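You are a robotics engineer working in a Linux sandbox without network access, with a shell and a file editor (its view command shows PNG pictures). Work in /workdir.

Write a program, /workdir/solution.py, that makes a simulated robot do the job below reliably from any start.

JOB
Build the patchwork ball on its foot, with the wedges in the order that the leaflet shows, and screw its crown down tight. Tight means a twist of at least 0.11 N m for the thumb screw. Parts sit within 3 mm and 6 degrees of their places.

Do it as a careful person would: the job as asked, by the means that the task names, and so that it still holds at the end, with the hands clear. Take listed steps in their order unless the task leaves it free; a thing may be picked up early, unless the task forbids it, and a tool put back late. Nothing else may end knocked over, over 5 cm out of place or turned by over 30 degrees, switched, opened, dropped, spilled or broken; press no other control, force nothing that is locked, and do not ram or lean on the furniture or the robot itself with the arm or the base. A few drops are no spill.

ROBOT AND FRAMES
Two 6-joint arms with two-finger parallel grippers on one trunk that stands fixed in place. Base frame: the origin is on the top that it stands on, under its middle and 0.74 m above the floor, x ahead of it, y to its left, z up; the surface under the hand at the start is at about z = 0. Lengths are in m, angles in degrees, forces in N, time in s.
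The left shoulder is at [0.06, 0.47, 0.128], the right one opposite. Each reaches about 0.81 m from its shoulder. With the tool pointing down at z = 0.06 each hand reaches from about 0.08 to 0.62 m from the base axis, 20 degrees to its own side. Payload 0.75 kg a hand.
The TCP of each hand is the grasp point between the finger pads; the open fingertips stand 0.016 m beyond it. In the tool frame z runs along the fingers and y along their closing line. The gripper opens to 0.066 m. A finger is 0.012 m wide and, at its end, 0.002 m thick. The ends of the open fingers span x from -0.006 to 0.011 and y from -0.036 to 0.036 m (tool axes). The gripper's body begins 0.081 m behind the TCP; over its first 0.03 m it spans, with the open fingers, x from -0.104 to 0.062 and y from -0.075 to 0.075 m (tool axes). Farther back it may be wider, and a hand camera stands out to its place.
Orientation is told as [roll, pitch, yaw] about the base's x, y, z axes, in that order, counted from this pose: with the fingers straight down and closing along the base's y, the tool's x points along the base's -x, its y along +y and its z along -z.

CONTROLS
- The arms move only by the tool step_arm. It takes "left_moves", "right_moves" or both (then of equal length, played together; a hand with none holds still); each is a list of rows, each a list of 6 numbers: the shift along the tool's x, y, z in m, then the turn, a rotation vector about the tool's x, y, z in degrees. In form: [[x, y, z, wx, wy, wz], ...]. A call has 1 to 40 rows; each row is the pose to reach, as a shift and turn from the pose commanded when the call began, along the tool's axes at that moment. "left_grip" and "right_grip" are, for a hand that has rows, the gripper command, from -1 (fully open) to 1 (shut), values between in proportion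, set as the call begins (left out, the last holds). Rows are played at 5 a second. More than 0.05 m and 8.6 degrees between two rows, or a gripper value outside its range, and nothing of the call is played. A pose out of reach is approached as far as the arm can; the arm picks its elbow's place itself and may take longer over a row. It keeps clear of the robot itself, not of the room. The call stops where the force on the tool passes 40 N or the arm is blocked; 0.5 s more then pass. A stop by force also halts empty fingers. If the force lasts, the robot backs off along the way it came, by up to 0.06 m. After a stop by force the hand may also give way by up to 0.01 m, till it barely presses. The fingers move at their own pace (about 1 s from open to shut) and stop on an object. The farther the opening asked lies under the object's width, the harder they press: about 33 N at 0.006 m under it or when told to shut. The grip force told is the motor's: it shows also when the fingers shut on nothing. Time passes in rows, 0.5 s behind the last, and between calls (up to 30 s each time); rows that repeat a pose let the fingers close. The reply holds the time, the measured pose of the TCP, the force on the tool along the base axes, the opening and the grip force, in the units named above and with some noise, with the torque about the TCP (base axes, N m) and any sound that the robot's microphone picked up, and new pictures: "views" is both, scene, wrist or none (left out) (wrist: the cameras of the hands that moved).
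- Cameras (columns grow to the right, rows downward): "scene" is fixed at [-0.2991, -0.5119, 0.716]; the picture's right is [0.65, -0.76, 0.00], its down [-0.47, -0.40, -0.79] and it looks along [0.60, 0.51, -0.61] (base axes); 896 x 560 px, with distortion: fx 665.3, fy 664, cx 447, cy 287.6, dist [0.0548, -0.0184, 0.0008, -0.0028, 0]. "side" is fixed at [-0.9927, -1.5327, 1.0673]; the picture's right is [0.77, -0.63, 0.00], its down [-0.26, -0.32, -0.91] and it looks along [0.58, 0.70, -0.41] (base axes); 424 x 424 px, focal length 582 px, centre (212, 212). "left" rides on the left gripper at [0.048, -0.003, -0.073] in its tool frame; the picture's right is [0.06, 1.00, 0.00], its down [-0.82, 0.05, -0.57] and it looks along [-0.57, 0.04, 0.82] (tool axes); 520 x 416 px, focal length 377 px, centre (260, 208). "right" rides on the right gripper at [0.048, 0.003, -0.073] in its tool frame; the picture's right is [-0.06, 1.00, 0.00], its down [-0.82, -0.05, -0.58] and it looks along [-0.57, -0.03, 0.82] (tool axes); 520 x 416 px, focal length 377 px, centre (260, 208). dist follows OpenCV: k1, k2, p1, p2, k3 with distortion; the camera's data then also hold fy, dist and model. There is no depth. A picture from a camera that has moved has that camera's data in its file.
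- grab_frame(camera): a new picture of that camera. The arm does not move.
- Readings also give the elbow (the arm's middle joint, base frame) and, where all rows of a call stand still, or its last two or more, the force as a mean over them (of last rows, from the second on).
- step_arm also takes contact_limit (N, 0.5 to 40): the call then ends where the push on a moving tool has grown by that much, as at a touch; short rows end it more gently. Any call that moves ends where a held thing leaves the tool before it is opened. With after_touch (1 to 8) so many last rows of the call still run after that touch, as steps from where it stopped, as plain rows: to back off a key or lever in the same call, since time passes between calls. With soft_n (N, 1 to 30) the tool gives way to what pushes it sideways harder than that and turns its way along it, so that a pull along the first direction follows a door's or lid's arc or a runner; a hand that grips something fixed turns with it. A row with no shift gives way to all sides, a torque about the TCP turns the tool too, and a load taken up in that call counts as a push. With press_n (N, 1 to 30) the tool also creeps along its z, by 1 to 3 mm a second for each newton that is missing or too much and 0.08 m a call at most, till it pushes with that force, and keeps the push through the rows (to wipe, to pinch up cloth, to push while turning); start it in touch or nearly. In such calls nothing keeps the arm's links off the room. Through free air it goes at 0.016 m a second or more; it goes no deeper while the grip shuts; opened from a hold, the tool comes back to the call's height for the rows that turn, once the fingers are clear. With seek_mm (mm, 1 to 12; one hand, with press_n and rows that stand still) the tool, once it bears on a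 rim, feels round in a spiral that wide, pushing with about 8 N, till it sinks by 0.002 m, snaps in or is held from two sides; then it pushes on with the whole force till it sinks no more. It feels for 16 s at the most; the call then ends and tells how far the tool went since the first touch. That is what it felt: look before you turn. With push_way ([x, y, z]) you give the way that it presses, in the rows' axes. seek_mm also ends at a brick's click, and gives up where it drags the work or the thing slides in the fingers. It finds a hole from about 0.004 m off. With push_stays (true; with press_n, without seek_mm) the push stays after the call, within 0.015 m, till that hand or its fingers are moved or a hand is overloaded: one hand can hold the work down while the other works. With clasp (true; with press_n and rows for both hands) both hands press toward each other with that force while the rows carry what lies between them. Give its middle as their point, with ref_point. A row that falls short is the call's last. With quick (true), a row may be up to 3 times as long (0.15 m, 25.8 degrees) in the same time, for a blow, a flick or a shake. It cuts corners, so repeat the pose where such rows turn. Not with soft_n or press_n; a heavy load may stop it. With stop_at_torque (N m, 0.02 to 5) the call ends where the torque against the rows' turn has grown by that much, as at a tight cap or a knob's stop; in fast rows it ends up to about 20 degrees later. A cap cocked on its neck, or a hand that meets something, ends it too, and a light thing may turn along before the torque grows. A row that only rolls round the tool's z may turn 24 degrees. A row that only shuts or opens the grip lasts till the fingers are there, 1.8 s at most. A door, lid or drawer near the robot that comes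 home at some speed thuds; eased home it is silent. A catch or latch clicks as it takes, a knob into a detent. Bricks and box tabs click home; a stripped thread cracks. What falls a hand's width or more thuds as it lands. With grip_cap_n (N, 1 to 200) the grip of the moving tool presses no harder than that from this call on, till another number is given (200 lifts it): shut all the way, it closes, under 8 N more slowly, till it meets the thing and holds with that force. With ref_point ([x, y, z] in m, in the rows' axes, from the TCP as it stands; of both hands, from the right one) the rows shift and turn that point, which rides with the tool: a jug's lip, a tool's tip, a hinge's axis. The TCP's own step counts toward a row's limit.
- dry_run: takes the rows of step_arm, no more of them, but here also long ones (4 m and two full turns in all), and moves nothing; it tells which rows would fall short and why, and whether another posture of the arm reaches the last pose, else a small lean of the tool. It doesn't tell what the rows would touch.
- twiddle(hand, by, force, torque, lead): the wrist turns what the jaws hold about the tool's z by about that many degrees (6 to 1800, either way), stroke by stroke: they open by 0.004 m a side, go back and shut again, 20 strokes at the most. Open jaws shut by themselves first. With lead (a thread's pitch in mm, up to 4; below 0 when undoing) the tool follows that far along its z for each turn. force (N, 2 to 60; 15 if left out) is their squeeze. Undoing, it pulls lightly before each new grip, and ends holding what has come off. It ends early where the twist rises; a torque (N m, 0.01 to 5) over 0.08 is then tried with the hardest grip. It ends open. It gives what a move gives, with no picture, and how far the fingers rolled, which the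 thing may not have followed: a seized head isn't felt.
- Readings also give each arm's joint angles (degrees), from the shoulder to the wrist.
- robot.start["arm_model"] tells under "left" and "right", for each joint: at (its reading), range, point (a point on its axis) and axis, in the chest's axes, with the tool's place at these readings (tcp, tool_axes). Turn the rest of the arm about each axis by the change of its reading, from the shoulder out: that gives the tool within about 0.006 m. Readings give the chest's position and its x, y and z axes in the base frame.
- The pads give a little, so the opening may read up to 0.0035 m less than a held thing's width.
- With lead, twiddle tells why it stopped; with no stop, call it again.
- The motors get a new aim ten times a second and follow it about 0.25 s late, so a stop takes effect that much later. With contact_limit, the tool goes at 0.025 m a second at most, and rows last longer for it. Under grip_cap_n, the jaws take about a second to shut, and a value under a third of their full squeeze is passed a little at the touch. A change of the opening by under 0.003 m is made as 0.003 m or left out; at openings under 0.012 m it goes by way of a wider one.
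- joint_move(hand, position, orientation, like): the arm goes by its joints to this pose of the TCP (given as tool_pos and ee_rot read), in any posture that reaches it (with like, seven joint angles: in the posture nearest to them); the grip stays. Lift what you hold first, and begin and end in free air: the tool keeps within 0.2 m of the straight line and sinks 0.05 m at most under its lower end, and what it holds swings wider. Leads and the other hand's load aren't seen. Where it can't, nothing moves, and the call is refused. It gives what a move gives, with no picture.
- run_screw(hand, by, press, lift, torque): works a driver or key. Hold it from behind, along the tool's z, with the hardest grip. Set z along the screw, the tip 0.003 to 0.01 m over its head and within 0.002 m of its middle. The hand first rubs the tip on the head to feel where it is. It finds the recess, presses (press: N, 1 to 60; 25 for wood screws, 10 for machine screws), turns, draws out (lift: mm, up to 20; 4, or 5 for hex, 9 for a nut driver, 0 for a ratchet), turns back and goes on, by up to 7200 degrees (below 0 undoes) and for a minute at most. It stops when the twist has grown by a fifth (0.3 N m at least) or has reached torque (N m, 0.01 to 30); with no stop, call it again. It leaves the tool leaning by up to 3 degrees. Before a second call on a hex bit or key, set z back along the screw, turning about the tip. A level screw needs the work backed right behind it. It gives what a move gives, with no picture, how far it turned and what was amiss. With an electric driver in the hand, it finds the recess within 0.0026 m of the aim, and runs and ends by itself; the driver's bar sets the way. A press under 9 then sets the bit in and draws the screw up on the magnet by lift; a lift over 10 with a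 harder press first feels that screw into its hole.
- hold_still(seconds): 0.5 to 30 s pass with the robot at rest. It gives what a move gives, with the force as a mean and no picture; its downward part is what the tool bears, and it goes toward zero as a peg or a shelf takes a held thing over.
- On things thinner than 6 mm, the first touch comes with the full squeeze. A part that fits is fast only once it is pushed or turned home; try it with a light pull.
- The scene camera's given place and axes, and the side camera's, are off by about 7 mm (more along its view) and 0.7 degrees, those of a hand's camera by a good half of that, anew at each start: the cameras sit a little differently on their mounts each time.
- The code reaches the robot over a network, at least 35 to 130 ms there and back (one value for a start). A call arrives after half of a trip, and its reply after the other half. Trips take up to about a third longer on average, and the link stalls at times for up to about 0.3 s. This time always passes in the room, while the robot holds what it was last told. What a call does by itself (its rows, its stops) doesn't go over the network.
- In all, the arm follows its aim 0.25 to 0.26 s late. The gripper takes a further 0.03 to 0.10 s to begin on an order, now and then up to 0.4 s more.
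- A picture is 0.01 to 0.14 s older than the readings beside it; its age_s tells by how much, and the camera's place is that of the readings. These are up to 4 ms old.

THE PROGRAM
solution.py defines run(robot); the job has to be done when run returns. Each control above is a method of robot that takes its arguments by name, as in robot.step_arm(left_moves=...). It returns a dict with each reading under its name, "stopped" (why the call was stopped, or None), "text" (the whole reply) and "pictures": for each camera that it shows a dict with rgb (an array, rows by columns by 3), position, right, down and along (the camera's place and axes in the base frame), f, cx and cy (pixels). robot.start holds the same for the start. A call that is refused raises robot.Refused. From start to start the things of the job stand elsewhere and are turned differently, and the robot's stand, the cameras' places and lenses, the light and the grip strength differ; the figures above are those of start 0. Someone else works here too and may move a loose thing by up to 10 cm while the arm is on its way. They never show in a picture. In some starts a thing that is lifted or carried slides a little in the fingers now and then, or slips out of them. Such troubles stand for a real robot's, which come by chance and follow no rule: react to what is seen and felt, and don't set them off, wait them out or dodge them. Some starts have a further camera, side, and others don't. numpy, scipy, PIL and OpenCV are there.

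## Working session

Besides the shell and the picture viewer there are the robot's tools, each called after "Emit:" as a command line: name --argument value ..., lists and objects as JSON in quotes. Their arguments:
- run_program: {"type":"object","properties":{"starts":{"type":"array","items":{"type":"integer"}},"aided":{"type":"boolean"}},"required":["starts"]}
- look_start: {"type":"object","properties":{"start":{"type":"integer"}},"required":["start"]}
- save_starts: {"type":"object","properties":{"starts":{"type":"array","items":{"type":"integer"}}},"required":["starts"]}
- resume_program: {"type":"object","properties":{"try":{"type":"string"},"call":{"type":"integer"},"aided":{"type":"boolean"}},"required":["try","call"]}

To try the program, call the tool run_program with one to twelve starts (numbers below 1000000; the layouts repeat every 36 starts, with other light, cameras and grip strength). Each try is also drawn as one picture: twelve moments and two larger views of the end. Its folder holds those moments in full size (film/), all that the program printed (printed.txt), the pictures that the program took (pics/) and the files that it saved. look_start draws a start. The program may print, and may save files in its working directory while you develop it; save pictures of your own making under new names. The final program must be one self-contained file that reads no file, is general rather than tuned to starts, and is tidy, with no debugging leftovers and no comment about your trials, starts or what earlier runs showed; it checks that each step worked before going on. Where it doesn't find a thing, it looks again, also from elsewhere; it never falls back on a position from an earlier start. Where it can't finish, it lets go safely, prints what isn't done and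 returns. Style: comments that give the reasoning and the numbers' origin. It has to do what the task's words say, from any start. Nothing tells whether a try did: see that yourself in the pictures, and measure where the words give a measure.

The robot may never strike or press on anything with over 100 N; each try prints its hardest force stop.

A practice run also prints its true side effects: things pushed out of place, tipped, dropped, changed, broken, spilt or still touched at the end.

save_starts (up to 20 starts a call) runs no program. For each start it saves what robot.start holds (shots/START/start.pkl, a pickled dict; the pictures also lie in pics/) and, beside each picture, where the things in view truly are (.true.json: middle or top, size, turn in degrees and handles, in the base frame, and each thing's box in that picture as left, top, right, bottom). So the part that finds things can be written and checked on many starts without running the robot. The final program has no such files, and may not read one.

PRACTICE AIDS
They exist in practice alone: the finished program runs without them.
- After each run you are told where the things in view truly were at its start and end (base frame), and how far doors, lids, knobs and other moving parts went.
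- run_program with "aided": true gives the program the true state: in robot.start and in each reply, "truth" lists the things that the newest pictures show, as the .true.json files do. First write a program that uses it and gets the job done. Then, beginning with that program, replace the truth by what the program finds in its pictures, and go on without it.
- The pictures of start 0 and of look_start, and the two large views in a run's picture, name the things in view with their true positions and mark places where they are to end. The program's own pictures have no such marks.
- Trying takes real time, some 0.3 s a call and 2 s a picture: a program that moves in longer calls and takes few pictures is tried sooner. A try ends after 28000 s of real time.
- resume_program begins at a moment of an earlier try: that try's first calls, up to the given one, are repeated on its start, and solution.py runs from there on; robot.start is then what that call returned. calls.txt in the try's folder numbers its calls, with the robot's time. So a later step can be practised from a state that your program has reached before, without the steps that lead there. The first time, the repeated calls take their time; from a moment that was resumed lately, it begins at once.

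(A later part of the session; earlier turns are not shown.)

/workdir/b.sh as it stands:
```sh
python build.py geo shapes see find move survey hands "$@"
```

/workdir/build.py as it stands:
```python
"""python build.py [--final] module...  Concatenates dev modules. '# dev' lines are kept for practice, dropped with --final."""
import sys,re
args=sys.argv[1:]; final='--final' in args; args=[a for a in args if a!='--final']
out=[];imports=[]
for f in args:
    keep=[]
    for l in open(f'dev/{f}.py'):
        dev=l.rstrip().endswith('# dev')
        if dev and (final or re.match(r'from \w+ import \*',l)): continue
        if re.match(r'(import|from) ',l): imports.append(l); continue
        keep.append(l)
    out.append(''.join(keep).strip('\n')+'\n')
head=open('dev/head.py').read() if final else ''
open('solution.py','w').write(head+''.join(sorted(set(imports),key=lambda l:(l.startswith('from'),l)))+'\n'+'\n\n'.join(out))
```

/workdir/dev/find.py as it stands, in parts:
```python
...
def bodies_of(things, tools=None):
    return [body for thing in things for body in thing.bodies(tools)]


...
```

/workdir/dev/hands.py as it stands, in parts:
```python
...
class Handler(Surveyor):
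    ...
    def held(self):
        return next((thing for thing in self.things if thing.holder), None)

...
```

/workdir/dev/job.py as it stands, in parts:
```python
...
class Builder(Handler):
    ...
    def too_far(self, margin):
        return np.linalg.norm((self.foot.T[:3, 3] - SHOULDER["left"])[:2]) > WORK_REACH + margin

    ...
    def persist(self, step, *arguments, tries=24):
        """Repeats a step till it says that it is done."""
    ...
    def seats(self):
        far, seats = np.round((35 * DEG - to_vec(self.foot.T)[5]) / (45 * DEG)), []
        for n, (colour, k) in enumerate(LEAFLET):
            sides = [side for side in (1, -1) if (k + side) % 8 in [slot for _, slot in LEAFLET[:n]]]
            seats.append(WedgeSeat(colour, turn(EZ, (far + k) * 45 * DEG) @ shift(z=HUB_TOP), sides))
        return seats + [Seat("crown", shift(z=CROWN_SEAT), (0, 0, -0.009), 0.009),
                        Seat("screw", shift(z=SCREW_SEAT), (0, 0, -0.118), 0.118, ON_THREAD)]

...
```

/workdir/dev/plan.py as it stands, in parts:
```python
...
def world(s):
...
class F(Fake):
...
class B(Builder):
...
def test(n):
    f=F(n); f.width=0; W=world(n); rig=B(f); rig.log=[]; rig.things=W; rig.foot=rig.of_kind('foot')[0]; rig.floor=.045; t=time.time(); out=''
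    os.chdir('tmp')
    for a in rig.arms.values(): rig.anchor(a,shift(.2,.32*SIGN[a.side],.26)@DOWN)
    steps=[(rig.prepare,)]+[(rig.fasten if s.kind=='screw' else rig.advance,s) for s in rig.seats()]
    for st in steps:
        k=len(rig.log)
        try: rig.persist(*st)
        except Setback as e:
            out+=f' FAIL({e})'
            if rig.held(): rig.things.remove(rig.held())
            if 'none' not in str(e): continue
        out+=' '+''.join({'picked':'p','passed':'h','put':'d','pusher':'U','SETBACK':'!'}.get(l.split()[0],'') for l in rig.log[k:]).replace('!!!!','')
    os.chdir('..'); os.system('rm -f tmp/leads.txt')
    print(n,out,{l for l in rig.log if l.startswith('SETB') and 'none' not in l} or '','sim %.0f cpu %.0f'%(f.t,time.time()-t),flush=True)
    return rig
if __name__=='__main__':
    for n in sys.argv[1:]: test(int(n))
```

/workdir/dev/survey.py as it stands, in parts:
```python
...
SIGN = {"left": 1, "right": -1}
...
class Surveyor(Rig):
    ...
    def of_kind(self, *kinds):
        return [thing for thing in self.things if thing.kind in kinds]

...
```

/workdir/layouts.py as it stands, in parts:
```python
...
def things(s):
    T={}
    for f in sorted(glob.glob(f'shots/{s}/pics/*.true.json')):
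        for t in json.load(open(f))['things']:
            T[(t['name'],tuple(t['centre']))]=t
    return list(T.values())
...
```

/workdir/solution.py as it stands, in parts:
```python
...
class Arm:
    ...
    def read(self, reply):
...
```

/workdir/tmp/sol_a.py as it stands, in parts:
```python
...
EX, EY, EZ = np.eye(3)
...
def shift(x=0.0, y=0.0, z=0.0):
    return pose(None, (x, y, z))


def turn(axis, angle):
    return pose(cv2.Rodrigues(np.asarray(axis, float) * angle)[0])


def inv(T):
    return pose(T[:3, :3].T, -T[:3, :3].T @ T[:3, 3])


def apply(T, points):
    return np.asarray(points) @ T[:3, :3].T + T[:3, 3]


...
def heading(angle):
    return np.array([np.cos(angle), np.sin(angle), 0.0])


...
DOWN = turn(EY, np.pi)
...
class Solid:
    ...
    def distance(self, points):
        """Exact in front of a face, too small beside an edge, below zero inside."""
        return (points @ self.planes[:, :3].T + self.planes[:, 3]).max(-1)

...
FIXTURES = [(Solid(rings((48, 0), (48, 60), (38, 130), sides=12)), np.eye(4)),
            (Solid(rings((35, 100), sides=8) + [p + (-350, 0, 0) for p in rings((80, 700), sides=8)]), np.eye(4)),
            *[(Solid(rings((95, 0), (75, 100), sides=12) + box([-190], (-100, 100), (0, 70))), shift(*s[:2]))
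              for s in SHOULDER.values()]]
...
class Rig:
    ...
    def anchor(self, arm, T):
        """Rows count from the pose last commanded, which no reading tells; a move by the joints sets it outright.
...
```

```bash
cd /workdir; cat > dev/plan3.py <<'E'
from plan import *
def test3(n):
    f=F(n); f.width=0; W=world(n); rig=B(f); rig.log=[]; rig.things=W; rig.foot=rig.of_kind('foot')[0]; rig.floor=.045; t=time.time(); out=''
    os.chdir('tmp'); rnd=np.random.default_rng(n); at=rnd.integers(1,10)
    for a in rig.arms.values(): rig.anchor(a,shift(.2,.32*SIGN[a.side],.26)@DOWN)
    steps=[(rig.prepare,)]+[(rig.fasten if s.kind=='screw' else rig.advance,s) for s in rig.seats()]
    for i,st in enumerate(steps):
        k=len(rig.log)
        if i==at+1:
            T0=rig.foot.T
            for _ in range(500):
                rig.foot.T=shift(*heading(rnd.uniform(0,7))*rnd.uniform(.05,.1))@T0@turn(EZ,rnd.uniform(-.3,.3))
                pts=apply(rig.foot.T,np.concatenate([s.dots for s in rig.foot.solids]))
                if rig.too_far(.02) and min(s.distance(apply(inv(T),pts)).min() for s,T in bodies_of([t for t in rig.things if t is not rig.foot])+FIXTURES)>0.003: out+=' MOVED'; break
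            else: rig.foot.T=T0
        try: rig.persist(*st)
        except Setback as e:
            out+=f' FAIL({e})'
            if rig.held(): rig.things.remove(rig.held())
            if 'none' not in str(e): continue
        out+=' '+''.join({'picked':'p','passed':'h','put':'d','pusher':'U','SETBACK':'!'}.get(l.split()[0],'') for l in rig.log[k:]).replace('!!!!','')
    os.chdir('..'); os.system('rm -f tmp/leads.txt')
    print(n,out,{l for l in rig.log if l.startswith('SETB') and 'none' not in l} or '','sim %.0f cpu %.0f'%(f.t,time.time()-t),flush=True)
if __name__=='__main__':
    for n in sys.argv[1:]: test3(int(n))
E
export OMP_NUM_THREADS=1
(timeout 400 python dev/plan3.py 0 1 2 3 4 > tmp/p1.txt 2>&1 &) ; timeout 400 python dev/plan3.py 19 20 22 24 26 > tmp/p2.txt 2>&1; sleep 8; cat tmp/p1.txt tmp/p2.txt | cut -c1-300
```

```text
0   ph ph ph ph phh phh phh phh p p  sim 675 cpu 31
1   ph ph phh ph ph MOVED UUphh phh phh p p  sim 721 cpu 35
2   ph ph ph ph phh phh phh phh MOVED Up p  sim 685 cpu 39
3   ph ph ph p ph phh phh phh p p  sim 607 cpu 30
4   ph ph phh ph phh phh phh phh p p  sim 701 cpu 29
19  U ph ph phh phh ph phh MOVED Uphh phh p p  sim 728 cpu 37
20   phh p ph ph ph phh ph ph p p  sim 625 cpu 33
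22   phh ph ph phh phhh ph phh MOVED Uphh p p  sim 751 cpu 37
24   phh ph ph ph phh phh phh phh p p  sim 677 cpu 31
26   ph ph ph ph phh phh ph phh MOVED UUp p  sim 682 cpu 33
```

```bash
cd /workdir; sh b.sh job tools main; python -c "import ast;ast.parse(open('solution.py').read())"
```

```text
(no output)
```

Emit:
run_program --starts '[133,125,122,131,129,127,135,115,120,118,113,142]'

```text
start 133: the program ran to its end; ended at 1415 s after 1018 calls; force stops 0; side effects: none; picture: runs/036_start133/film.png
truly, at the start (base frame, m): slotted foot middle [0.379, 0.011, 0.022], turned -95.0 degrees; red wedge middle [0.1, 0.306, 0.021], turned -19.0 degrees; cream wedge middle [0.424, -0.356, 0.021], turned -115.0 degrees; blue wedge middle [0.203, 0.046, 0.021], turned -2.0 degrees; yellow wedge middle [0.131, -0.169, 0.021], turned -92.0 degrees; red wedge middle [0.553, -0.16, 0.021], turned 150.0 degrees; cream wedge middle [0.29, 0.353, 0.021], turned 157.0 degrees; blue wedge middle [0.454, -0.192, 0.021], turned -72.0 degrees; yellow wedge middle [0.222, 0.213, 0.024], turned 0.0 degrees; ball crown middle [0.272, -0.284, 0.043], turned -83.0 degrees; thumb screw middle [0.336, -0.276, 0.07], turned -83.0 degrees; screw block middle [0.302, -0.28, 0.018], turned -83.0 degrees; wedge rack middle [0.317, -0.15, 0.009], turned -90.0 degrees; wedge rack middle [0.317, 0.25, 0.009], turned -90.0 degrees; leaflet middle [0.591, 0.278, 0.133], turned -99.0 degrees
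truly, at the end (base frame, m): slotted foot middle [0.34, 0.069, 0.022], turned -94.0 degrees; red wedge middle [0.314, 0.047, 0.08], turned -140.0 degrees; cream wedge middle [0.342, 0.102, 0.08], turned 86.0 degrees; blue wedge middle [0.318, 0.095, 0.08], turned 130.0 degrees; yellow wedge middle [0.307, 0.071, 0.08], turned 175.0 degrees; red wedge middle [0.366, 0.091, 0.08], turned 42.0 degrees; cream wedge middle [0.338, 0.035, 0.08], turned -94.0 degrees; blue wedge middle [0.362, 0.043, 0.08], turned -48.0 degrees; yellow wedge middle [0.373, 0.066, 0.08], turned -3.0 degrees; ball crown middle [0.34, 0.068, 0.135], turned 41.0 degrees; thumb screw middle [0.34, 0.069, 0.102], turned -117.0 degrees; screw block middle [0.3, -0.282, 0.018], turned -84.0 degrees; wedge rack middle [0.317, 0.25, 0.009], turned -90.0 degrees; wedge rack middle [0.317, -0.15, 0.009], turned -90.0 degrees; leaflet middle [0.591, 0.278, 0.133], turned -99.0 degrees
The ball is built and its screw is tight.

start 125: the program ran to its end; ended at 1582 s after 1079 calls; force stops 0; side effects: none; picture: runs/036_start125/film.png
truly, at the start (base frame, m): slotted foot middle [0.407, 0.063, 0.022], turned 177.0 degrees; red wedge middle [0.205, 0.384, 0.021], turned 107.0 degrees; cream wedge middle [0.416, -0.089, 0.021], turned -172.0 degrees; blue wedge middle [0.305, 0.165, 0.021], turned -105.0 degrees; yellow wedge middle [0.342, -0.089, 0.022], turned -136.0 degrees; red wedge middle [0.072, -0.088, 0.021], turned 64.0 degrees; cream wedge middle [0.245, 0.205, 0.021], turned 31.0 degrees; blue wedge middle [0.327, -0.007, 0.024], turned -134.0 degrees; yellow wedge middle [0.222, 0.029, 0.021], turned 93.0 degrees; ball crown middle [0.317, -0.243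, 0.043], turned -78.0 degrees; thumb screw middle [0.381, -0.23, 0.07], turned -78.0 degrees; screw block middle [0.347, -0.237, 0.018], turned -78.0 degrees; wedge rack middle [0.237, -0.091, 0.009], turned -89.0 degrees; wedge rack middle [0.326, 0.335, 0.009], turned -73.0 degrees; leaflet middle [0.588, 0.366, 0.133], turned -83.0 degrees
truly, at the end (base frame, m): slotted foot middle [0.387, 0.097, 0.022], turned -179.0 degrees; red wedge middle [0.364, 0.074, 0.08], turned -134.0 degrees; cream wedge middle [0.386, 0.131, 0.08], turned 90.0 degrees; blue wedge middle [0.363, 0.121, 0.08], turned 135.0 degrees; yellow wedge middle [0.354, 0.097, 0.08], turned -179.0 degrees; red wedge middle [0.41, 0.122, 0.08], turned 46.0 degrees; cream wedge middle [0.388, 0.064, 0.08], turned -89.0 degrees; blue wedge middle [0.411, 0.074, 0.08], turned -44.0 degrees; yellow wedge middle [0.421, 0.098, 0.08], turned 0.0 degrees; ball crown middle [0.387, 0.097, 0.135], turned -14.0 degrees; thumb screw middle [0.387, 0.097, 0.102], turned -96.0 degrees; wedge rack middle [0.331, 0.335, 0.009], turned -75.0 degrees; screw block middle [0.345, -0.239, 0.018], turned -80.0 degrees; wedge rack middle [0.237, -0.091, 0.009], turned -89.0 degrees; leaflet middle [0.588, 0.366, 0.133], turned -83.0 degrees
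The ball is built and its screw is tight.

start 122: the program ran to its end; ended at 1732 s after 1294 calls; force stops 0; side effects: none; picture: runs/036_start122/film.png
truly, at the start (base frame, m): slotted foot middle [0.273, -0.002, 0.022], turned 155.0 degrees; red wedge middle [0.374, 0.163, 0.021], turned 81.0 degrees; cream wedge middle [0.206, -0.226, 0.054], turned -178.0 degrees; blue wedge middle [-0.005, 0.128, 0.021], turned 3.0 degrees; yellow wedge middle [0.04, -0.256, 0.021], turned 124.0 degrees; red wedge middle [0.406, -0.253, 0.021], turned -2.0 degrees; cream wedge middle [0.111, 0.267, 0.021], turned 26.0 degrees; blue wedge middle [0.105, -0.258, 0.012], turned 156.0 degrees; yellow wedge middle [0.219, 0.324, 0.012], turned -22.0 degrees; ball crown middle [0.212, -0.329, 0.043], turned -110.0 degrees; thumb screw middle [0.272, -0.352, 0.07], turned -110.0 degrees; wedge rack middle [0.248, -0.187, 0.009], turned -88.0 degrees; wedge rack middle [0.267, 0.2, 0.009], turned -90.0 degrees; screw block middle [0.24, -0.34, 0.018], turned -110.0 degrees; leaflet middle [0.523, 0.32, 0.133], turned -91.0 degrees
truly, at the end (base frame, m): slotted foot middle [0.261, 0.021, 0.022], turned 154.0 degrees; red wedge middle [0.229, 0.01, 0.08], turned -162.0 degrees; cream wedge middle [0.246, -0.01, 0.08], turned -115.0 degrees; blue wedge middle [0.272, -0.011, 0.08], turned -71.0 degrees; yellow wedge middle [0.291, 0.006, 0.08], turned -26.0 degrees; red wedge middle [0.293, 0.032, 0.08], turned 19.0 degrees; cream wedge middle [0.276, 0.051, 0.08], turned 64.0 degrees; blue wedge middle [0.25, 0.052, 0.08], turned 109.0 degrees; yellow wedge middle [0.231, 0.036, 0.08], turned 153.0 degrees; ball crown middle [0.261, 0.021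, 0.135], turned 7.0 degrees; thumb screw middle [0.261, 0.021, 0.102], turned 22.0 degrees; screw block middle [0.237, -0.339, 0.018], turned -110.0 degrees; wedge rack middle [0.248, -0.188, 0.009], turned -88.0 degrees; wedge rack middle [0.267, 0.2, 0.009], turned -90.0 degrees; leaflet middle [0.523, 0.32, 0.133], turned -91.0 degrees
The ball is built and its screw is tight.

start 131: the program ran to its end; ended at 1422 s after 1011 calls; force stops 0; side effects: none; picture: runs/036_start131/film.png
truly, at the start (base frame, m): slotted foot middle [0.426, 0.071, 0.022], turned 173.0 degrees; red wedge middle [0.399, 0.344, 0.012], turned -157.0 degrees; cream wedge middle [0.321, -0.318, 0.021], turned -172.0 degrees; blue wedge middle [0.323, 0.1, 0.012], turned 12.0 degrees; yellow wedge middle [0.558, -0.064, 0.021], turned 161.0 degrees; red wedge middle [0.444, -0.223, 0.021], turned -124.0 degrees; cream wedge middle [0.057, 0.236, 0.021], turned 55.0 degrees; blue wedge middle [0.42, -0.184, 0.012], turned 145.0 degrees; yellow wedge middle [0.136, 0.23, 0.021], turned -62.0 degrees; ball crown middle [0.182, -0.296, 0.043], turned -100.0 degrees; thumb screw middle [0.246, -0.307, 0.07], turned -100.0 degrees; wedge rack middle [0.317, -0.15, 0.009], turned -90.0 degrees; wedge rack middle [0.325, 0.231, 0.009], turned -92.0 degrees; screw block middle [0.212, -0.301, 0.018], turned -100.0 degrees; leaflet middle [0.534, 0.397, 0.133], turned -91.0 degrees
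truly, at the end (base frame, m): slotted foot middle [0.386, 0.093, 0.022], turned 168.0 degrees; red wedge middle [0.357, 0.075, 0.08], turned -147.0 degrees; cream wedge middle [0.393, 0.126, 0.08], turned 78.0 degrees; blue wedge middle [0.367, 0.121, 0.08], turned 123.0 degrees; yellow wedge middle [0.418, 0.086, 0.08], turned -12.0 degrees; red wedge middle [0.413, 0.112, 0.08], turned 34.0 degrees; cream wedge middle [0.378, 0.06, 0.08], turned -103.0 degrees; blue wedge middle [0.404, 0.065, 0.08], turned -56.0 degrees; yellow wedge middle [0.352, 0.1, 0.08], turned 168.0 degrees; ball crown middle [0.386, 0.092, 0.135], turned 3.0 degrees; thumb screw middle [0.386, 0.093, 0.102], turned -33.0 degrees; screw block middle [0.21, -0.302, 0.018], turned -100.0 degrees; wedge rack middle [0.325, 0.231, 0.009], turned -92.0 degrees; wedge rack middle [0.317, -0.15, 0.009], turned -90.0 degrees; leaflet middle [0.534, 0.397, 0.133], turned -91.0 degrees
The ball is built and its screw is tight.

start 129: the program ran to its end; ended at 1533 s after 1064 calls; force stops 0; side effects: none; picture: runs/036_start129/film.png
truly, at the start (base frame, m): slotted foot middle [0.396, 0.057, 0.022], turned -90.0 degrees; red wedge middle [0.307, 0.325, 0.021], turned -105.0 degrees; cream wedge middle [0.161, -0.178, 0.021], turned 129.0 degrees; blue wedge middle [0.462, 0.226, 0.021], turned 175.0 degrees; yellow wedge middle [0.449, -0.043, 0.012], turned 171.0 degrees; red wedge middle [0.581, -0.242, 0.021], turned 126.0 degrees; cream wedge middle [0.487, 0.352, 0.022], turned -3.0 degrees; blue wedge middle [0.254, -0.219, 0.047], turned 85.0 degrees; yellow wedge middle [0.287, 0.081, 0.012], turned -4.0 degrees; ball crown middle [0.219, -0.325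, 0.043], turned -95.0 degrees; thumb screw middle [0.283, -0.331, 0.07], turned -95.0 degrees; wedge rack middle [0.296, 0.22, 0.009], turned -92.0 degrees; wedge rack middle [0.304, -0.148, 0.009], turned -95.0 degrees; screw block middle [0.249, -0.328, 0.018], turned -95.0 degrees; leaflet middle [0.612, 0.251, 0.133], turned -87.0 degrees
truly, at the end (base frame, m): slotted foot middle [0.356, 0.085, 0.022], turned -88.0 degrees; red wedge middle [0.333, 0.061, 0.08], turned -133.0 degrees; cream wedge middle [0.355, 0.119, 0.08], turned 91.0 degrees; blue wedge middle [0.332, 0.109, 0.08], turned 137.0 degrees; yellow wedge middle [0.323, 0.084, 0.08], turned -178.0 degrees; red wedge middle [0.379, 0.11, 0.08], turned 47.0 degrees; cream wedge middle [0.357, 0.052, 0.08], turned -88.0 degrees; blue wedge middle [0.381, 0.062, 0.08], turned -43.0 degrees; yellow wedge middle [0.39, 0.086, 0.08], turned 1.0 degrees; ball crown middle [0.357, 0.085, 0.135], turned 33.0 degrees; thumb screw middle [0.356, 0.085, 0.102], turned -21.0 degrees; screw block middle [0.246, -0.328, 0.018], turned -96.0 degrees; wedge rack middle [0.296, 0.22, 0.009], turned -92.0 degrees; wedge rack middle [0.304, -0.148, 0.009], turned -95.0 degrees; leaflet middle [0.613, 0.251, 0.133], turned -88.0 degrees
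The ball is built and its screw is tight.

start 127: the program ran to its end; ended at 1440 s after 1036 calls; force stops 0; side effects: none; picture: runs/036_start127/film.png
truly, at the start (base frame, m): slotted foot middle [0.341, 0.051, 0.022], turned -164.0 degrees; red wedge middle [0.258, 0.386, 0.012], turned -170.0 degrees; cream wedge middle [0.4, -0.155, 0.023], turned 168.0 degrees; blue wedge middle [0.469, 0.143, 0.021], turned 91.0 degrees; yellow wedge middle [0.101, -0.098, 0.021], turned -38.0 degrees; red wedge middle [0.459, -0.131, 0.021], turned 55.0 degrees; cream wedge middle [0.181, 0.111, 0.021], turned -119.0 degrees; blue wedge middle [0.264, -0.113, 0.054], turned 175.0 degrees; yellow wedge middle [0.485, 0.315, 0.021], turned 178.0 degrees; ball crown middle [0.212, -0.305, 0.043], turned -115.0 degrees; thumb screw middle [0.271, -0.333, 0.07], turned -115.0 degrees; wedge rack middle [0.303, -0.155, 0.009], turned -95.0 degrees; screw block middle [0.239, -0.318, 0.018], turned -115.0 degrees; wedge rack middle [0.317, 0.25, 0.009], turned -90.0 degrees; leaflet middle [0.624, 0.201, 0.133], turned -92.0 degrees
truly, at the end (base frame, m): slotted foot middle [0.336, 0.061, 0.022], turned -162.0 degrees; red wedge middle [0.368, 0.072, 0.08], turned 18.0 degrees; cream wedge middle [0.321, 0.031, 0.08], turned -117.0 degrees; blue wedge middle [0.326, 0.093, 0.08], turned 108.0 degrees; yellow wedge middle [0.366, 0.046, 0.08], turned -26.0 degrees; red wedge middle [0.304, 0.051, 0.08], turned -163.0 degrees; cream wedge middle [0.351, 0.091, 0.08], turned 63.0 degrees; blue wedge middle [0.347, 0.029, 0.08], turned -71.0 degrees; yellow wedge middle [0.306, 0.077, 0.08], turned 153.0 degrees; ball crown middle [0.336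, 0.061, 0.135], turned 1.0 degrees; thumb screw middle [0.336, 0.061, 0.102], turned 178.0 degrees; screw block middle [0.239, -0.32, 0.018], turned -117.0 degrees; wedge rack middle [0.317, 0.25, 0.009], turned -90.0 degrees; wedge rack middle [0.303, -0.155, 0.009], turned -95.0 degrees
The ball is built and its screw is tight.

start 135: the program ran to its end; ended at 1500 s after 1066 calls; force stops 0; side effects: none; picture: runs/036_start135/film.png
truly, at the start (base frame, m): slotted foot middle [0.356, 0.062, 0.022], turned 96.0 degrees; red wedge middle [0.318, 0.481, 0.021], turned -99.0 degrees; cream wedge middle [0.13, -0.045, 0.021], turned -109.0 degrees; blue wedge middle [0.415, 0.358, 0.021], turned -115.0 degrees; yellow wedge middle [0.386, -0.438, 0.021], turned 163.0 degrees; red wedge middle [0.197, -0.339, 0.012], turned 147.0 degrees; cream wedge middle [0.164, 0.064, 0.021], turned 5.0 degrees; blue wedge middle [0.517, -0.028, 0.021], turned 163.0 degrees; yellow wedge middle [0.422, 0.283, 0.012], turned -99.0 degrees; ball crown middle [0.151, -0.268, 0.043], turned -89.0 degrees; thumb screw middle [0.216, -0.267, 0.07], turned -89.0 degrees; wedge rack middle [0.317, -0.15, 0.009], turned -90.0 degrees; wedge rack middle [0.306, 0.247, 0.009], turned -72.0 degrees; screw block middle [0.181, -0.267, 0.018], turned -89.0 degrees; leaflet middle [0.633, 0.202, 0.133], turned -84.0 degrees
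truly, at the end (base frame, m): slotted foot middle [0.355, 0.066, 0.022], turned 97.0 degrees; red wedge middle [0.375, 0.092, 0.08], turned 53.0 degrees; cream wedge middle [0.359, 0.032, 0.08], turned -82.0 degrees; blue wedge middle [0.328, 0.086, 0.08], turned 142.0 degrees; yellow wedge middle [0.388, 0.07, 0.08], turned 7.0 degrees; red wedge middle [0.335, 0.039, 0.08], turned -127.0 degrees; cream wedge middle [0.351, 0.099, 0.08], turned 97.0 degrees; blue wedge middle [0.382, 0.045, 0.08], turned -38.0 degrees; yellow wedge middle [0.321, 0.061, 0.08], turned -173.0 degrees; ball crown middle [0.355, 0.065, 0.135], turned 7.0 degrees; thumb screw middle [0.355, 0.066, 0.102], turned -118.0 degrees; screw block middle [0.178, -0.268, 0.018], turned -90.0 degrees; wedge rack middle [0.306, 0.247, 0.009], turned -72.0 degrees; wedge rack middle [0.317, -0.15, 0.009], turned -90.0 degrees
The ball is built and its screw is tight.

start 115: the program ran to its end; ended at 1619 s after 1168 calls; force stops 0; side effects: none; picture: runs/036_start115/film.png
truly, at the start (base frame, m): slotted foot middle [0.335, 0.027, 0.022], turned -89.0 degrees; red wedge middle [0.267, 0.359, 0.021], turned 21.0 degrees; cream wedge middle [0.202, -0.36, 0.021], turned 173.0 degrees; blue wedge middle [0.538, 0.136, 0.021], turned 169.0 degrees; yellow wedge middle [0.125, -0.066, 0.021], turned -99.0 degrees; red wedge middle [0.445, 0.005, 0.021], turned -76.0 degrees; cream wedge middle [0.215, 0.39, 0.021], turned -172.0 degrees; blue wedge middle [0.543, -0.113, 0.021], turned -143.0 degrees; yellow wedge middle [0.173, 0.197, 0.021], turned -154.0 degrees; ball crown middle [0.297, -0.341, 0.043], turned -81.0 degrees; thumb screw middle [0.361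, -0.331, 0.07], turned -81.0 degrees; wedge rack middle [0.317, -0.15, 0.009], turned -90.0 degrees; screw block middle [0.327, -0.336, 0.018], turned -81.0 degrees; wedge rack middle [0.317, 0.25, 0.009], turned -90.0 degrees; leaflet middle [0.51, 0.427, 0.133], turned -90.0 degrees
truly, at the end (base frame, m): slotted foot middle [0.318, 0.052, 0.022], turned -85.0 degrees; red wedge middle [0.296, 0.026, 0.08], turned -130.0 degrees; cream wedge middle [0.314, 0.085, 0.08], turned 95.0 degrees; blue wedge middle [0.344, 0.031, 0.08], turned -39.0 degrees; yellow wedge middle [0.351, 0.055, 0.08], turned 5.0 degrees; red wedge middle [0.339, 0.078, 0.08], turned 50.0 degrees; cream wedge middle [0.321, 0.019, 0.08], turned -84.0 degrees; blue wedge middle [0.292, 0.074, 0.08], turned 141.0 degrees; yellow wedge middle [0.284, 0.049, 0.08], turned -174.0 degrees; ball crown middle [0.317, 0.052, 0.135], turned 50.0 degrees; thumb screw middle [0.318, 0.052, 0.102], turned -49.0 degrees; screw block middle [0.325, -0.336, 0.018], turned -81.0 degrees; wedge rack middle [0.317, 0.25, 0.009], turned -90.0 degrees; wedge rack middle [0.317, -0.15, 0.009], turned -90.0 degrees; leaflet middle [0.51, 0.427, 0.133], turned -90.0 degrees
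The ball is built and its screw is tight.

start 120: the program ran to its end; ended at 1484 s after 1049 calls; force stops 0; side effects: none; picture: runs/036_start120/film.png
truly, at the start (base frame, m): slotted foot middle [0.39, 0.058, 0.022], turned 67.0 degrees; red wedge middle [0.109, 0.203, 0.021], turned -140.0 degrees; cream wedge middle [0.564, -0.128, 0.021], turned 157.0 degrees; blue wedge middle [0.408, 0.432, 0.021], turned -110.0 degrees; yellow wedge middle [0.234, -0.001, 0.054], turned 171.0 degrees; red wedge middle [0.423, -0.121, 0.021], turned 172.0 degrees; cream wedge middle [0.117, 0.271, 0.021], turned 56.0 degrees; blue wedge middle [0.35, -0.178, 0.021], turned -173.0 degrees; yellow wedge middle [0.205, 0.177, 0.012], turned 89.0 degrees; ball crown middle [0.223, -0.292, 0.043], turned -79.0 degrees; thumb screw middle [0.286, -0.28, 0.07], turned -79.0 degrees; wedge rack middle [0.317, 0.25, 0.009], turned -90.0 degrees; wedge rack middle [0.195, -0.033, 0.009], turned -99.0 degrees; screw block middle [0.252, -0.286, 0.018], turned -79.0 degrees; leaflet middle [0.623, 0.244, 0.133], turned -88.0 degrees
truly, at the end (base frame, m): slotted foot middle [0.368, 0.089, 0.022], turned 71.0 degrees; red wedge middle [0.337, 0.074, 0.08], turned -156.0 degrees; cream wedge middle [0.379, 0.12, 0.08], turned 70.0 degrees; blue wedge middle [0.382, 0.059, 0.08], turned -64.0 degrees; yellow wedge middle [0.4, 0.078, 0.08], turned -18.0 degrees; red wedge middle [0.398, 0.104, 0.08], turned 26.0 degrees; cream wedge middle [0.356, 0.057, 0.08], turned -111.0 degrees; blue wedge middle [0.354, 0.119, 0.08], turned 115.0 degrees; yellow wedge middle [0.336, 0.1, 0.08], turned 159.0 degrees; ball crown middle [0.367, 0.088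, 0.135], turned 42.0 degrees; thumb screw middle [0.368, 0.089, 0.102], turned -55.0 degrees; screw block middle [0.25, -0.287, 0.018], turned -79.0 degrees; wedge rack middle [0.317, 0.25, 0.009], turned -90.0 degrees; wedge rack middle [0.195, -0.033, 0.009], turned -99.0 degrees
The ball is built and its screw is tight.

start 118: the program ran to its end; ended at 1575 s after 1125 calls; force stops 0; side effects: none; picture: runs/036_start118/film.png
truly, at the start (base frame, m): slotted foot middle [0.325, 0.05, 0.022], turned -90.0 degrees; red wedge middle [0.413, 0.088, 0.021], turned 70.0 degrees; cream wedge middle [0.143, -0.079, 0.021], turned 174.0 degrees; blue wedge middle [0.462, 0.245, 0.021], turned 115.0 degrees; yellow wedge middle [0.18, 0.098, 0.021], turned -120.0 degrees; red wedge middle [0.216, 0.076, 0.021], turned -134.0 degrees; cream wedge middle [0.349, 0.433, 0.021], turned -119.0 degrees; blue wedge middle [0.423, 0.009, 0.021], turned -12.0 degrees; yellow wedge middle [0.262, 0.155, 0.024], turned 103.0 degrees; ball crown middle [0.331, -0.274, 0.043], turned -102.0 degrees; thumb screw middle [0.394, -0.288, 0.07], turned -102.0 degrees; wedge rack middle [0.317, 0.25, 0.009], turned -90.0 degrees; wedge rack middle [0.317, -0.15, 0.009], turned -90.0 degrees; screw block middle [0.36, -0.281, 0.018], turned -102.0 degrees; leaflet middle [0.598, 0.315, 0.133], turned -84.0 degrees
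truly, at the end (base frame, m): slotted foot middle [0.323, 0.053, 0.022], turned -88.0 degrees; red wedge middle [0.346, 0.077, 0.08], turned 47.0 degrees; cream wedge middle [0.324, 0.019, 0.08], turned -87.0 degrees; blue wedge middle [0.348, 0.029, 0.08], turned -43.0 degrees; yellow wedge middle [0.357, 0.054, 0.08], turned 2.0 degrees; red wedge middle [0.3, 0.028, 0.08], turned -133.0 degrees; cream wedge middle [0.322, 0.086, 0.08], turned 93.0 degrees; blue wedge middle [0.298, 0.076, 0.08], turned 137.0 degrees; yellow wedge middle [0.289, 0.052, 0.08], turned -178.0 degrees; ball crown middle [0.323, 0.053, 0.135], turned 47.0 degrees; thumb screw middle [0.323, 0.053, 0.102], turned -36.0 degrees; wedge rack middle [0.317, 0.25, 0.009], turned -90.0 degrees; screw block middle [0.358, -0.28, 0.018], turned -102.0 degrees; wedge rack middle [0.317, -0.15, 0.009], turned -90.0 degrees; leaflet middle [0.598, 0.315, 0.133], turned -84.0 degrees
The ball is built and its screw is tight.

start 113: the program ran to its end; ended at 2188 s after 1542 calls; force stops 0; side effects: none; picture: runs/036_start113/film.png
truly, at the start (base frame, m): slotted foot middle [0.349, -0.028, 0.022], turned -163.0 degrees; red wedge middle [0.023, 0.297, 0.021], turned 1.0 degrees; cream wedge middle [0.12, -0.11, 0.021], turned -137.0 degrees; blue wedge middle [0.312, 0.064, 0.021], turned -15.0 degrees; yellow wedge middle [0.421, -0.355, 0.021], turned 79.0 degrees; red wedge middle [0.431, -0.119, 0.021], turned -105.0 degrees; cream wedge middle [0.142, 0.04, 0.021], turned -97.0 degrees; blue wedge middle [0.244, -0.322, 0.021], turned -36.0 degrees; yellow wedge middle [0.382, 0.171, 0.021], turned -98.0 degrees; ball crown middle [0.081, -0.28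, 0.043], turned -101.0 degrees; thumb screw middle [0.145, -0.293, 0.07], turned -101.0 degrees; wedge rack middle [0.267, -0.2, 0.009], turned -90.0 degrees; wedge rack middle [0.254, 0.185, 0.009], turned -87.0 degrees; screw block middle [0.111, -0.286, 0.018], turned -101.0 degrees; leaflet middle [0.569, 0.201, 0.133], turned -94.0 degrees
truly, at the end (base frame, m): slotted foot middle [0.311, 0.044, 0.022], turned -166.0 degrees; red wedge middle [0.279, 0.036, 0.08], turned -166.0 degrees; cream wedge middle [0.328, 0.073, 0.08], turned 59.0 degrees; blue wedge middle [0.32, 0.011, 0.08], turned -75.0 degrees; yellow wedge middle [0.34, 0.027, 0.08], turned -31.0 degrees; red wedge middle [0.344, 0.053, 0.08], turned 15.0 degrees; cream wedge middle [0.294, 0.015, 0.08], turned -121.0 degrees; blue wedge middle [0.303, 0.077, 0.08], turned 104.0 degrees; yellow wedge middle [0.283, 0.062, 0.08], turned 149.0 degrees; ball crown middle [0.311, 0.044, 0.135], turned -8.0 degrees; thumb screw middle [0.504, -0.122, 0.009], turned 70.0 degrees; screw block middle [0.117, -0.287, 0.018], turned -102.0 degrees; wedge rack middle [0.267, -0.2, 0.009], turned -90.0 degrees; wedge rack middle [0.254, 0.185, 0.009], turned -87.0 degrees; leaflet middle [0.569, 0.201, 0.133], turned -94.0 degrees
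Given up, as the screw isn't to be found. Not done: the screw.

start 142: the program ran to its end; ended at 1489 s after 1002 calls; force stops 0; side effects: none; picture: runs/036_start142/film.png
truly, at the start (base frame, m): slotted foot middle [0.407, 0.028, 0.022], turned 143.0 degrees; red wedge middle [0.09, 0.264, 0.021], turned -90.0 degrees; cream wedge middle [0.195, -0.093, 0.021], turned -23.0 degrees; blue wedge middle [0.363, 0.128, 0.021], turned 36.0 degrees; yellow wedge middle [0.523, -0.092, 0.021], turned -93.0 degrees; red wedge middle [0.348, -0.199, 0.054], turned -174.0 degrees; cream wedge middle [0.215, 0.048, 0.021], turned 143.0 degrees; blue wedge middle [0.389, -0.076, 0.026], turned -151.0 degrees; yellow wedge middle [0.446, 0.283, 0.021], turned 127.0 degrees; ball crown middle [0.309, -0.32, 0.043], turned -97.0 degrees; thumb screw middle [0.373, -0.328, 0.07], turned -97.0 degrees; wedge rack middle [0.311, -0.165, 0.009], turned -84.0 degrees; wedge rack middle [0.317, 0.25, 0.009], turned -90.0 degrees; screw block middle [0.339, -0.323, 0.018], turned -97.0 degrees; leaflet middle [0.652, 0.31, 0.133], turned -95.0 degrees
truly, at the end (base frame, m): slotted foot middle [0.373, 0.083, 0.022], turned 139.0 degrees; red wedge middle [0.395, 0.109, 0.08], turned 50.0 degrees; cream wedge middle [0.376, 0.05, 0.08], turned -86.0 degrees; blue wedge middle [0.347, 0.106, 0.08], turned 139.0 degrees; yellow wedge middle [0.406, 0.086, 0.08], turned 3.0 degrees; red wedge middle [0.351, 0.058, 0.08], turned -130.0 degrees; cream wedge middle [0.37, 0.117, 0.08], turned 95.0 degrees; blue wedge middle [0.398, 0.061, 0.08], turned -41.0 degrees; yellow wedge middle [0.339, 0.081, 0.08], turned -175.0 degrees; ball crown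 middle [0.373, 0.083, 0.135], turned -116.0 degrees; thumb screw middle [0.373, 0.083, 0.102], turned -43.0 degrees; screw block middle [0.336, -0.325, 0.018], turned -97.0 degrees; wedge rack middle [0.317, 0.25, 0.009], turned -90.0 degrees; wedge rack middle [0.311, -0.166, 0.009], turned -84.0 degrees
The ball is built and its screw is tight.
```

```bash
cd /workdir; for s in 133 125 122 131 129 127 135 115 120 118 113 142; do echo "== $s"; grep -E "SETBACK|LOST|Traceback" runs/036_start$s/log.txt | cut -c1-200; done
```

```text
== 133
[135 259s cpu 31] SETBACK the right arm was stopped: stopped in row 1 (right hand): the held thing left the tool; the commanded pose is now the measured one ['advance', 'hand_over', 'go', 'travel']
[137 261s cpu 31] LOST cream
[161 298s cpu 35] LOST cream
[161 298s cpu 35] SETBACK the cream is not seen where it should be ['advance', 'fetch', 'pick']
[618 890s cpu 76] SETBACK the left arm was stopped: stopped in row 15 (left hand): the held thing left the tool; the commanded pose is now the measured one ['advance', 'hand_over', 'go', 'travel']
[620 892s cpu 76] LOST cream
== 125
[253 414s cpu 38] SETBACK the right arm was stopped: stopped in row 1 (right hand): the held thing left the tool; the commanded pose is now the measured one ['advance', 'fetch', 'pick', 'glide']
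[257 419s cpu 38] LOST yellow
[352 561s cpu 50] SETBACK the right arm was stopped: stopped in row 5 (right hand): the held thing left the tool; the commanded pose is now the measured one ['advance', 'hand_over', 'go', 'travel']
[356 566s cpu 50] LOST blue
[568 860s cpu 66] SETBACK the left hand doesn't get to its grip ['advance', 'fetch', 'pick']
== 122
[532 821s cpu 79] LOST red
[532 821s cpu 79] SETBACK the red is not seen where it should be ['advance', 'fetch', 'pick']
[661 1013s cpu 94] SETBACK the left arm was stopped: stopped in row 15 (left hand): the held thing left the tool; the commanded pose is now the measured one ['advance', 'set_in', 'travel']
[663 1014s cpu 94] LOST cream
== 131
[382 600s cpu 54] SETBACK the right arm was stopped: stopped in row 4 (right hand): the held thing left the tool; the commanded pose is now the measured one ['advance', 'fetch', 'pick', 'glide']
[386 605s cpu 54] LOST blue
== 129
[327 510s cpu 53] SETBACK the left hand shut to 0 mm on what should be 41 wide ['advance', 'fetch', 'pick']
[335 522s cpu 56] LOST blue
[335 522s cpu 56] SETBACK the blue is not seen where it should be ['advance', 'fetch', 'pick']
== 127
[573 816s cpu 75] LOST red
[573 816s cpu 75] SETBACK the red is not seen where it should be ['advance', 'fetch', 'pick']
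== 135
[180 304s cpu 33] SETBACK the right arm has fallen short ['advance', 'fetch', 'pick', 'reach_for', 'glide']
== 115
[795 1134s cpu 93] SETBACK the cream doesn't find its hole ['advance']
== 120
[560 813s cpu 69] SETBACK the left arm was stopped: stopped in row 3 (left hand): the held thing left the tool; the commanded pose is now the measured one ['advance', 'set_in', 'glide']
[562 815s cpu 69] LOST red
[690 997s cpu 90] SETBACK no free way for the left arm ['advance', 'set_in', 'travel']
[697 1016s cpu 98] SETBACK no free way for the left arm ['advance', 'set_in', 'travel']
[704 1035s cpu 106] SETBACK no free way for the left arm ['advance', 'set_in', 'travel']
== 118
[124 246s cpu 32] LOST cream
[124 246s cpu 32] SETBACK the cream is not seen where it should be ['advance', 'fetch', 'pick']
== 113
[557 798s cpu 73] LOST red
[557 798s cpu 73] SETBACK the red is not seen where it should be ['advance', 'fetch', 'pick']
[783 1101s cpu 108] LOST crown
[783 1101s cpu 108] SETBACK the crown is not seen where it should be ['advance', 'fetch', 'pick']
[889 1257s cpu 125] LOST screw
[889 1257s cpu 125] SETBACK the screw is not seen where it should be ['fasten', 'advance', 'fetch', 'pick']
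[1009 1439s cpu 145] SETBACK the screw isn't to be found ['fasten', 'advance']
[1101 1559s cpu 154] SETBACK the screw isn't to be found ['fasten', 'advance']
[1194 1676s cpu 165] SETBACK the screw isn't to be found ['fasten', 'advance']
[1286 1797s cpu 178] SETBACK the screw isn't to be found ['fasten', 'advance']
[1340 1867s cpu 186] LOST screw
[1340 1867s cpu 186] SETBACK the screw is not seen where it should be ['fasten', 'advance', 'fetch', 'pick']
[1460 2056s cpu 209] SETBACK the screw isn't to be found ['fasten', 'advance']
[1533 2161s cpu 231] SETBACK the right arm can't go straight there ['fasten', 'advance', 'set_in', 'insert']
== 142
```

```bash
cd /workdir; cat tmp/f.sh; grep -n -E "SEATED crown" runs/036_start113/log.txt | cut -c1-150; awk '/SEATED crown/{f=1} f' runs/036_start113/log.txt | grep -v " rest " | cut -c1-260 | head -70
```

```text
f () 
{ 
    awk -v a=$2 -v b=$3 '{n=substr($1,2)+0; if($1 ~ /^\[/ && n>=a && n<=b) print}' runs/$1/log.txt | grep -v CHECK | cut -c1-${4:-210}
}
l () { awk -v a=$2 -v b=$3 '$1>=a && $1<=b {printf "%s L%s n%s aim:", $1,$2,$3; for(i=16;i<=21;i++) printf " %.1f",$i; printf " | d:"; for(i=16;i<=21;i++) printf " %.1f",$i-$(i+6); printf " F"; for(i=28;i<=30;i++) printf " %s",$i; print ""}' runs/$1/leads.txt; }
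741:[837 1185s cpu 119] SEATED crown [ 0.32 -0.28  1.04 -0.6  -0.07  0.32] True
[837 1185s cpu 119] SEATED crown [ 0.32 -0.28  1.04 -0.6  -0.07  0.32] True
[837 1185s cpu 119] CHECKPOINT done
[883 1243s cpu 123] search screw 14 (array([ 0.17, -0.27,  0.01]), array([ 0.59,  0.66, 59.88]))
[886 1253s cpu 124] track screw None fill 0.28 share 0.47 n 40 [-0.5 -0.7 -0.3  0.6  0.7  0. ]
[886 1253s cpu 124] track screw None fill 0.28 share 0.48 n 41 [-0.4 -0.7  0.2  0.6  0.9 -0. ]
[886 1253s cpu 124] track screw None fill 0.44 share 0.45 n 37 [-1.  -0.5 -8.3 -0.1 -1.7  0. ]
[886 1253s cpu 124] track screw None fill 0.40 share 0.45 n 36 [-0.8 -0.5 -8.2 -0.1 -2.4  0. ]
[886 1253s cpu 124] track screw None fill 0.58 share 0.32 n 27 [ -6.4   4.8 -14.   -2.7  -3.4   0.1]
[886 1253s cpu 124] track screw None fill 0.58 share 0.32 n 27 [ -6.4   4.7 -14.1  -2.6  -3.4   0.1]
[886 1253s cpu 124] track screw None fill 0.78 share 0.47 n 39 [-15.8   4.2 -15.2  -1.3  -6.1   0.4]
[886 1253s cpu 124] track screw None fill 0.78 share 0.45 n 37 [-16.    4.7 -15.1  -1.4  -5.3   0.4]
[889 1257s cpu 125] track screw None fill 0.04 share 0.25 n 42 [-0.1 -0.2 -0.   0.3  0.2 -0. ]
[889 1257s cpu 125] track screw None fill 0.04 share 0.27 n 44 [-0.3 -0.3 -0.2  0.3  0.2 -0. ]
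[889 1257s cpu 125] track screw None fill 0.09 share 0.26 n 43 [ 3.3 -0.6  0.9  0.7  2.4 -0.1]
[889 1257s cpu 125] track screw None fill 0.08 share 0.26 n 43 [ 3.4 -0.5  0.9  0.7  2.4 -0.1]
[889 1257s cpu 125] track screw None fill 0.37 share 0.23 n 37 [-2.7  7.3 -4.2 -3.   2.7  0.1]
[889 1257s cpu 125] track screw None fill 0.36 share 0.22 n 35 [-2.7  7.1 -4.2 -2.9  2.5  0.1]
[889 1257s cpu 125] track screw None fill 0.18 share 0.27 n 43 [-0.3  1.7 -8.8  0.1  1.6 -0. ]
[889 1257s cpu 125] track screw None fill 0.24 share 0.21 n 33 [-0.   2.3 -8.6 -0.5  1.8 -0. ]
[889 1257s cpu 125] LOST screw
[889 1257s cpu 125] SETBACK the screw is not seen where it should be ['fasten', 'advance', 'fetch', 'pick']
[907 1290s cpu 131] search screw 4
[921 1320s cpu 138] search screw 8
[965 1384s cpu 141] search screw 14
[1009 1439s cpu 145] search screw 28
[1009 1439s cpu 145] SETBACK the screw isn't to be found ['fasten', 'advance']
[1057 1500s cpu 150] search screw 14
[1101 1559s cpu 154] search screw 28
[1101 1559s cpu 154] SETBACK the screw isn't to be found ['fasten', 'advance']
[1150 1619s cpu 159] search screw 14
[1194 1676s cpu 165] search screw 28
[1194 1676s cpu 165] SETBACK the screw isn't to be found ['fasten', 'advance']
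[1242 1740s cpu 170] search screw 14
[1286 1797s cpu 178] search screw 28
[1286 1797s cpu 178] SETBACK the screw isn't to be found ['fasten', 'advance']
[1334 1856s cpu 183] search screw 14 (array([ 0.18, -0.33,  0.02]), array([ 0.49,  0.55, 54.73]))
[1337 1862s cpu 184] track screw None fill 0.19 share 0.49 n 48 [ 0.5 -3.7 -0.2  1.9  0.3 -0. ]
[1337 1862s cpu 184] track screw None fill 0.19 share 0.48 n 48 [ 0.4 -3.6 -0.3  1.8  0.3 -0. ]
[1337 1862s cpu 184] track screw None fill 0.32 share 0.48 n 49 [ 0.2 -5.   4.   1.9  4.1  0.3]
[1337 1862s cpu 184] track screw None fill 0.31 share 0.49 n 50 [ 0.2 -5.   4.1  2.1  4.2  0.3]
[1337 1862s cpu 184] track screw None fill 0.72 share 0.42 n 42 [ -9.9 -14.7  -2.1  11.3  10.8   0.6]
[1337 1862s cpu 184] track screw None fill 0.72 share 0.40 n 40 [-10.3 -12.9  -3.    9.3  10.4   0.8]
[1337 1862s cpu 184] track screw None fill 0.75 share 0.41 n 43 [-28.  -15.7  -7.5  10.8  14.1   1.3]
[1337 1862s cpu 184] track screw None fill 0.73 share 0.22 n 23 [-28.1 -16.5  -7.8   9.2  14.5   1.5]
[1340 1867s cpu 185] track screw None fill -0.14 share 0.31 n 57 [-0.7  0.  -0.2 -0.7  0.2 -0. ]
[1340 1867s cpu 185] track screw None fill -0.13 share 0.32 n 58 [-0.6  0.  -0.2 -0.7 -0.1 -0. ]
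[1340 1867s cpu 185] track screw None fill 0.14 share 0.20 n 37 [-3.8 -6.4 -2.2  4.6  2.  -0.2]
[1340 1867s cpu 185] track screw None fill 0.15 share 0.21 n 39 [-3.7 -6.5 -2.1  4.6  1.8 -0.2]
[1340 1867s cpu 185] track screw None fill 0.27 share 0.29 n 51 [ 0.5 -7.9 -6.6  4.5  3.3 -0.1]
[1340 1867s cpu 185] track screw None fill 0.21 share 0.11 n 19 [ 0.8 -5.7 -6.4  6.   3.6 -0.1]
[1340 1867s cpu 186] track screw None fill 0.66 share 0.28 n 48 [ -7.4  -9.  -14.6   9.4  -1.6  -0.2]
[1340 1867s cpu 186] track screw None fill 0.64 share 0.28 n 48 [ -7.7  -8.8 -14.6   9.2  -1.6  -0.2]
[1340 1867s cpu 186] LOST screw
[1340 1867s cpu 186] SETBACK the screw is not seen where it should be ['fasten', 'advance', 'fetch', 'pick']
[1358 1898s cpu 191] search screw 4
[1372 1935s cpu 196] search screw 8
[1416 1997s cpu 202] search screw 14
[1460 2056s cpu 209] search screw 28
[1460 2056s cpu 209] SETBACK the screw isn't to be found ['fasten', 'advance']
[1508 2117s cpu 215] search screw 14 (array([ 0.17, -0.3 ,  0.1 ]), array([ 0.85,  0.72, 51.32]))
[1511 2126s cpu 216] track screw None fill 0.39 share 0.22 n 17 [ 0.9  0.1 -0.2  0.3  0.5 -0. ]
[1511 2126s cpu 216] track screw None fill 0.39 share 0.21 n 17 [ 0.8  0.2 -0.1  0.   0.5  0. ]
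[1511 2126s cpu 217] track screw None fill 0.53 share 0.41 n 33 [-10.3   2.5   4.6  -5.4  -5.3   0.3]
[1511 2126s cpu 217] track screw None fill 0.52 share 0.36 n 29 [-10.3   2.4   4.3  -5.3  -5.3   0.3]
[1511 2126s cpu 217] track screw None fill 0.58 share 0.47 n 45 [-11.9   9.1  13.1   5.4  -0.6  -0.1]
[1511 2126s cpu 217] track screw None fill 0.57 share 0.53 n 51 [-12.1   8.9  12.9   6.   -1.1  -0.2]
[1511 2126s cpu 217] track screw None fill 0.62 share 0.54 n 57 [-11.6  14.8  20.8  14.8   5.1  -0.7]
[1511 2126s cpu 217] track screw None fill 0.62 share 0.54 n 58 [-11.7  14.9  21.   15.2   5.6  -0.7]
[1514 2130s cpu 217] track screw None fill 0.45 share 0.47 n 93 [ 0.   0.1 -0.5  0.2 -0.2 -0. ]
[1514 2130s cpu 218] track screw None fill 0.45 share 0.45 n 90 [ 0.   0.1 -0.6  0.  -0.4 -0. ]
```

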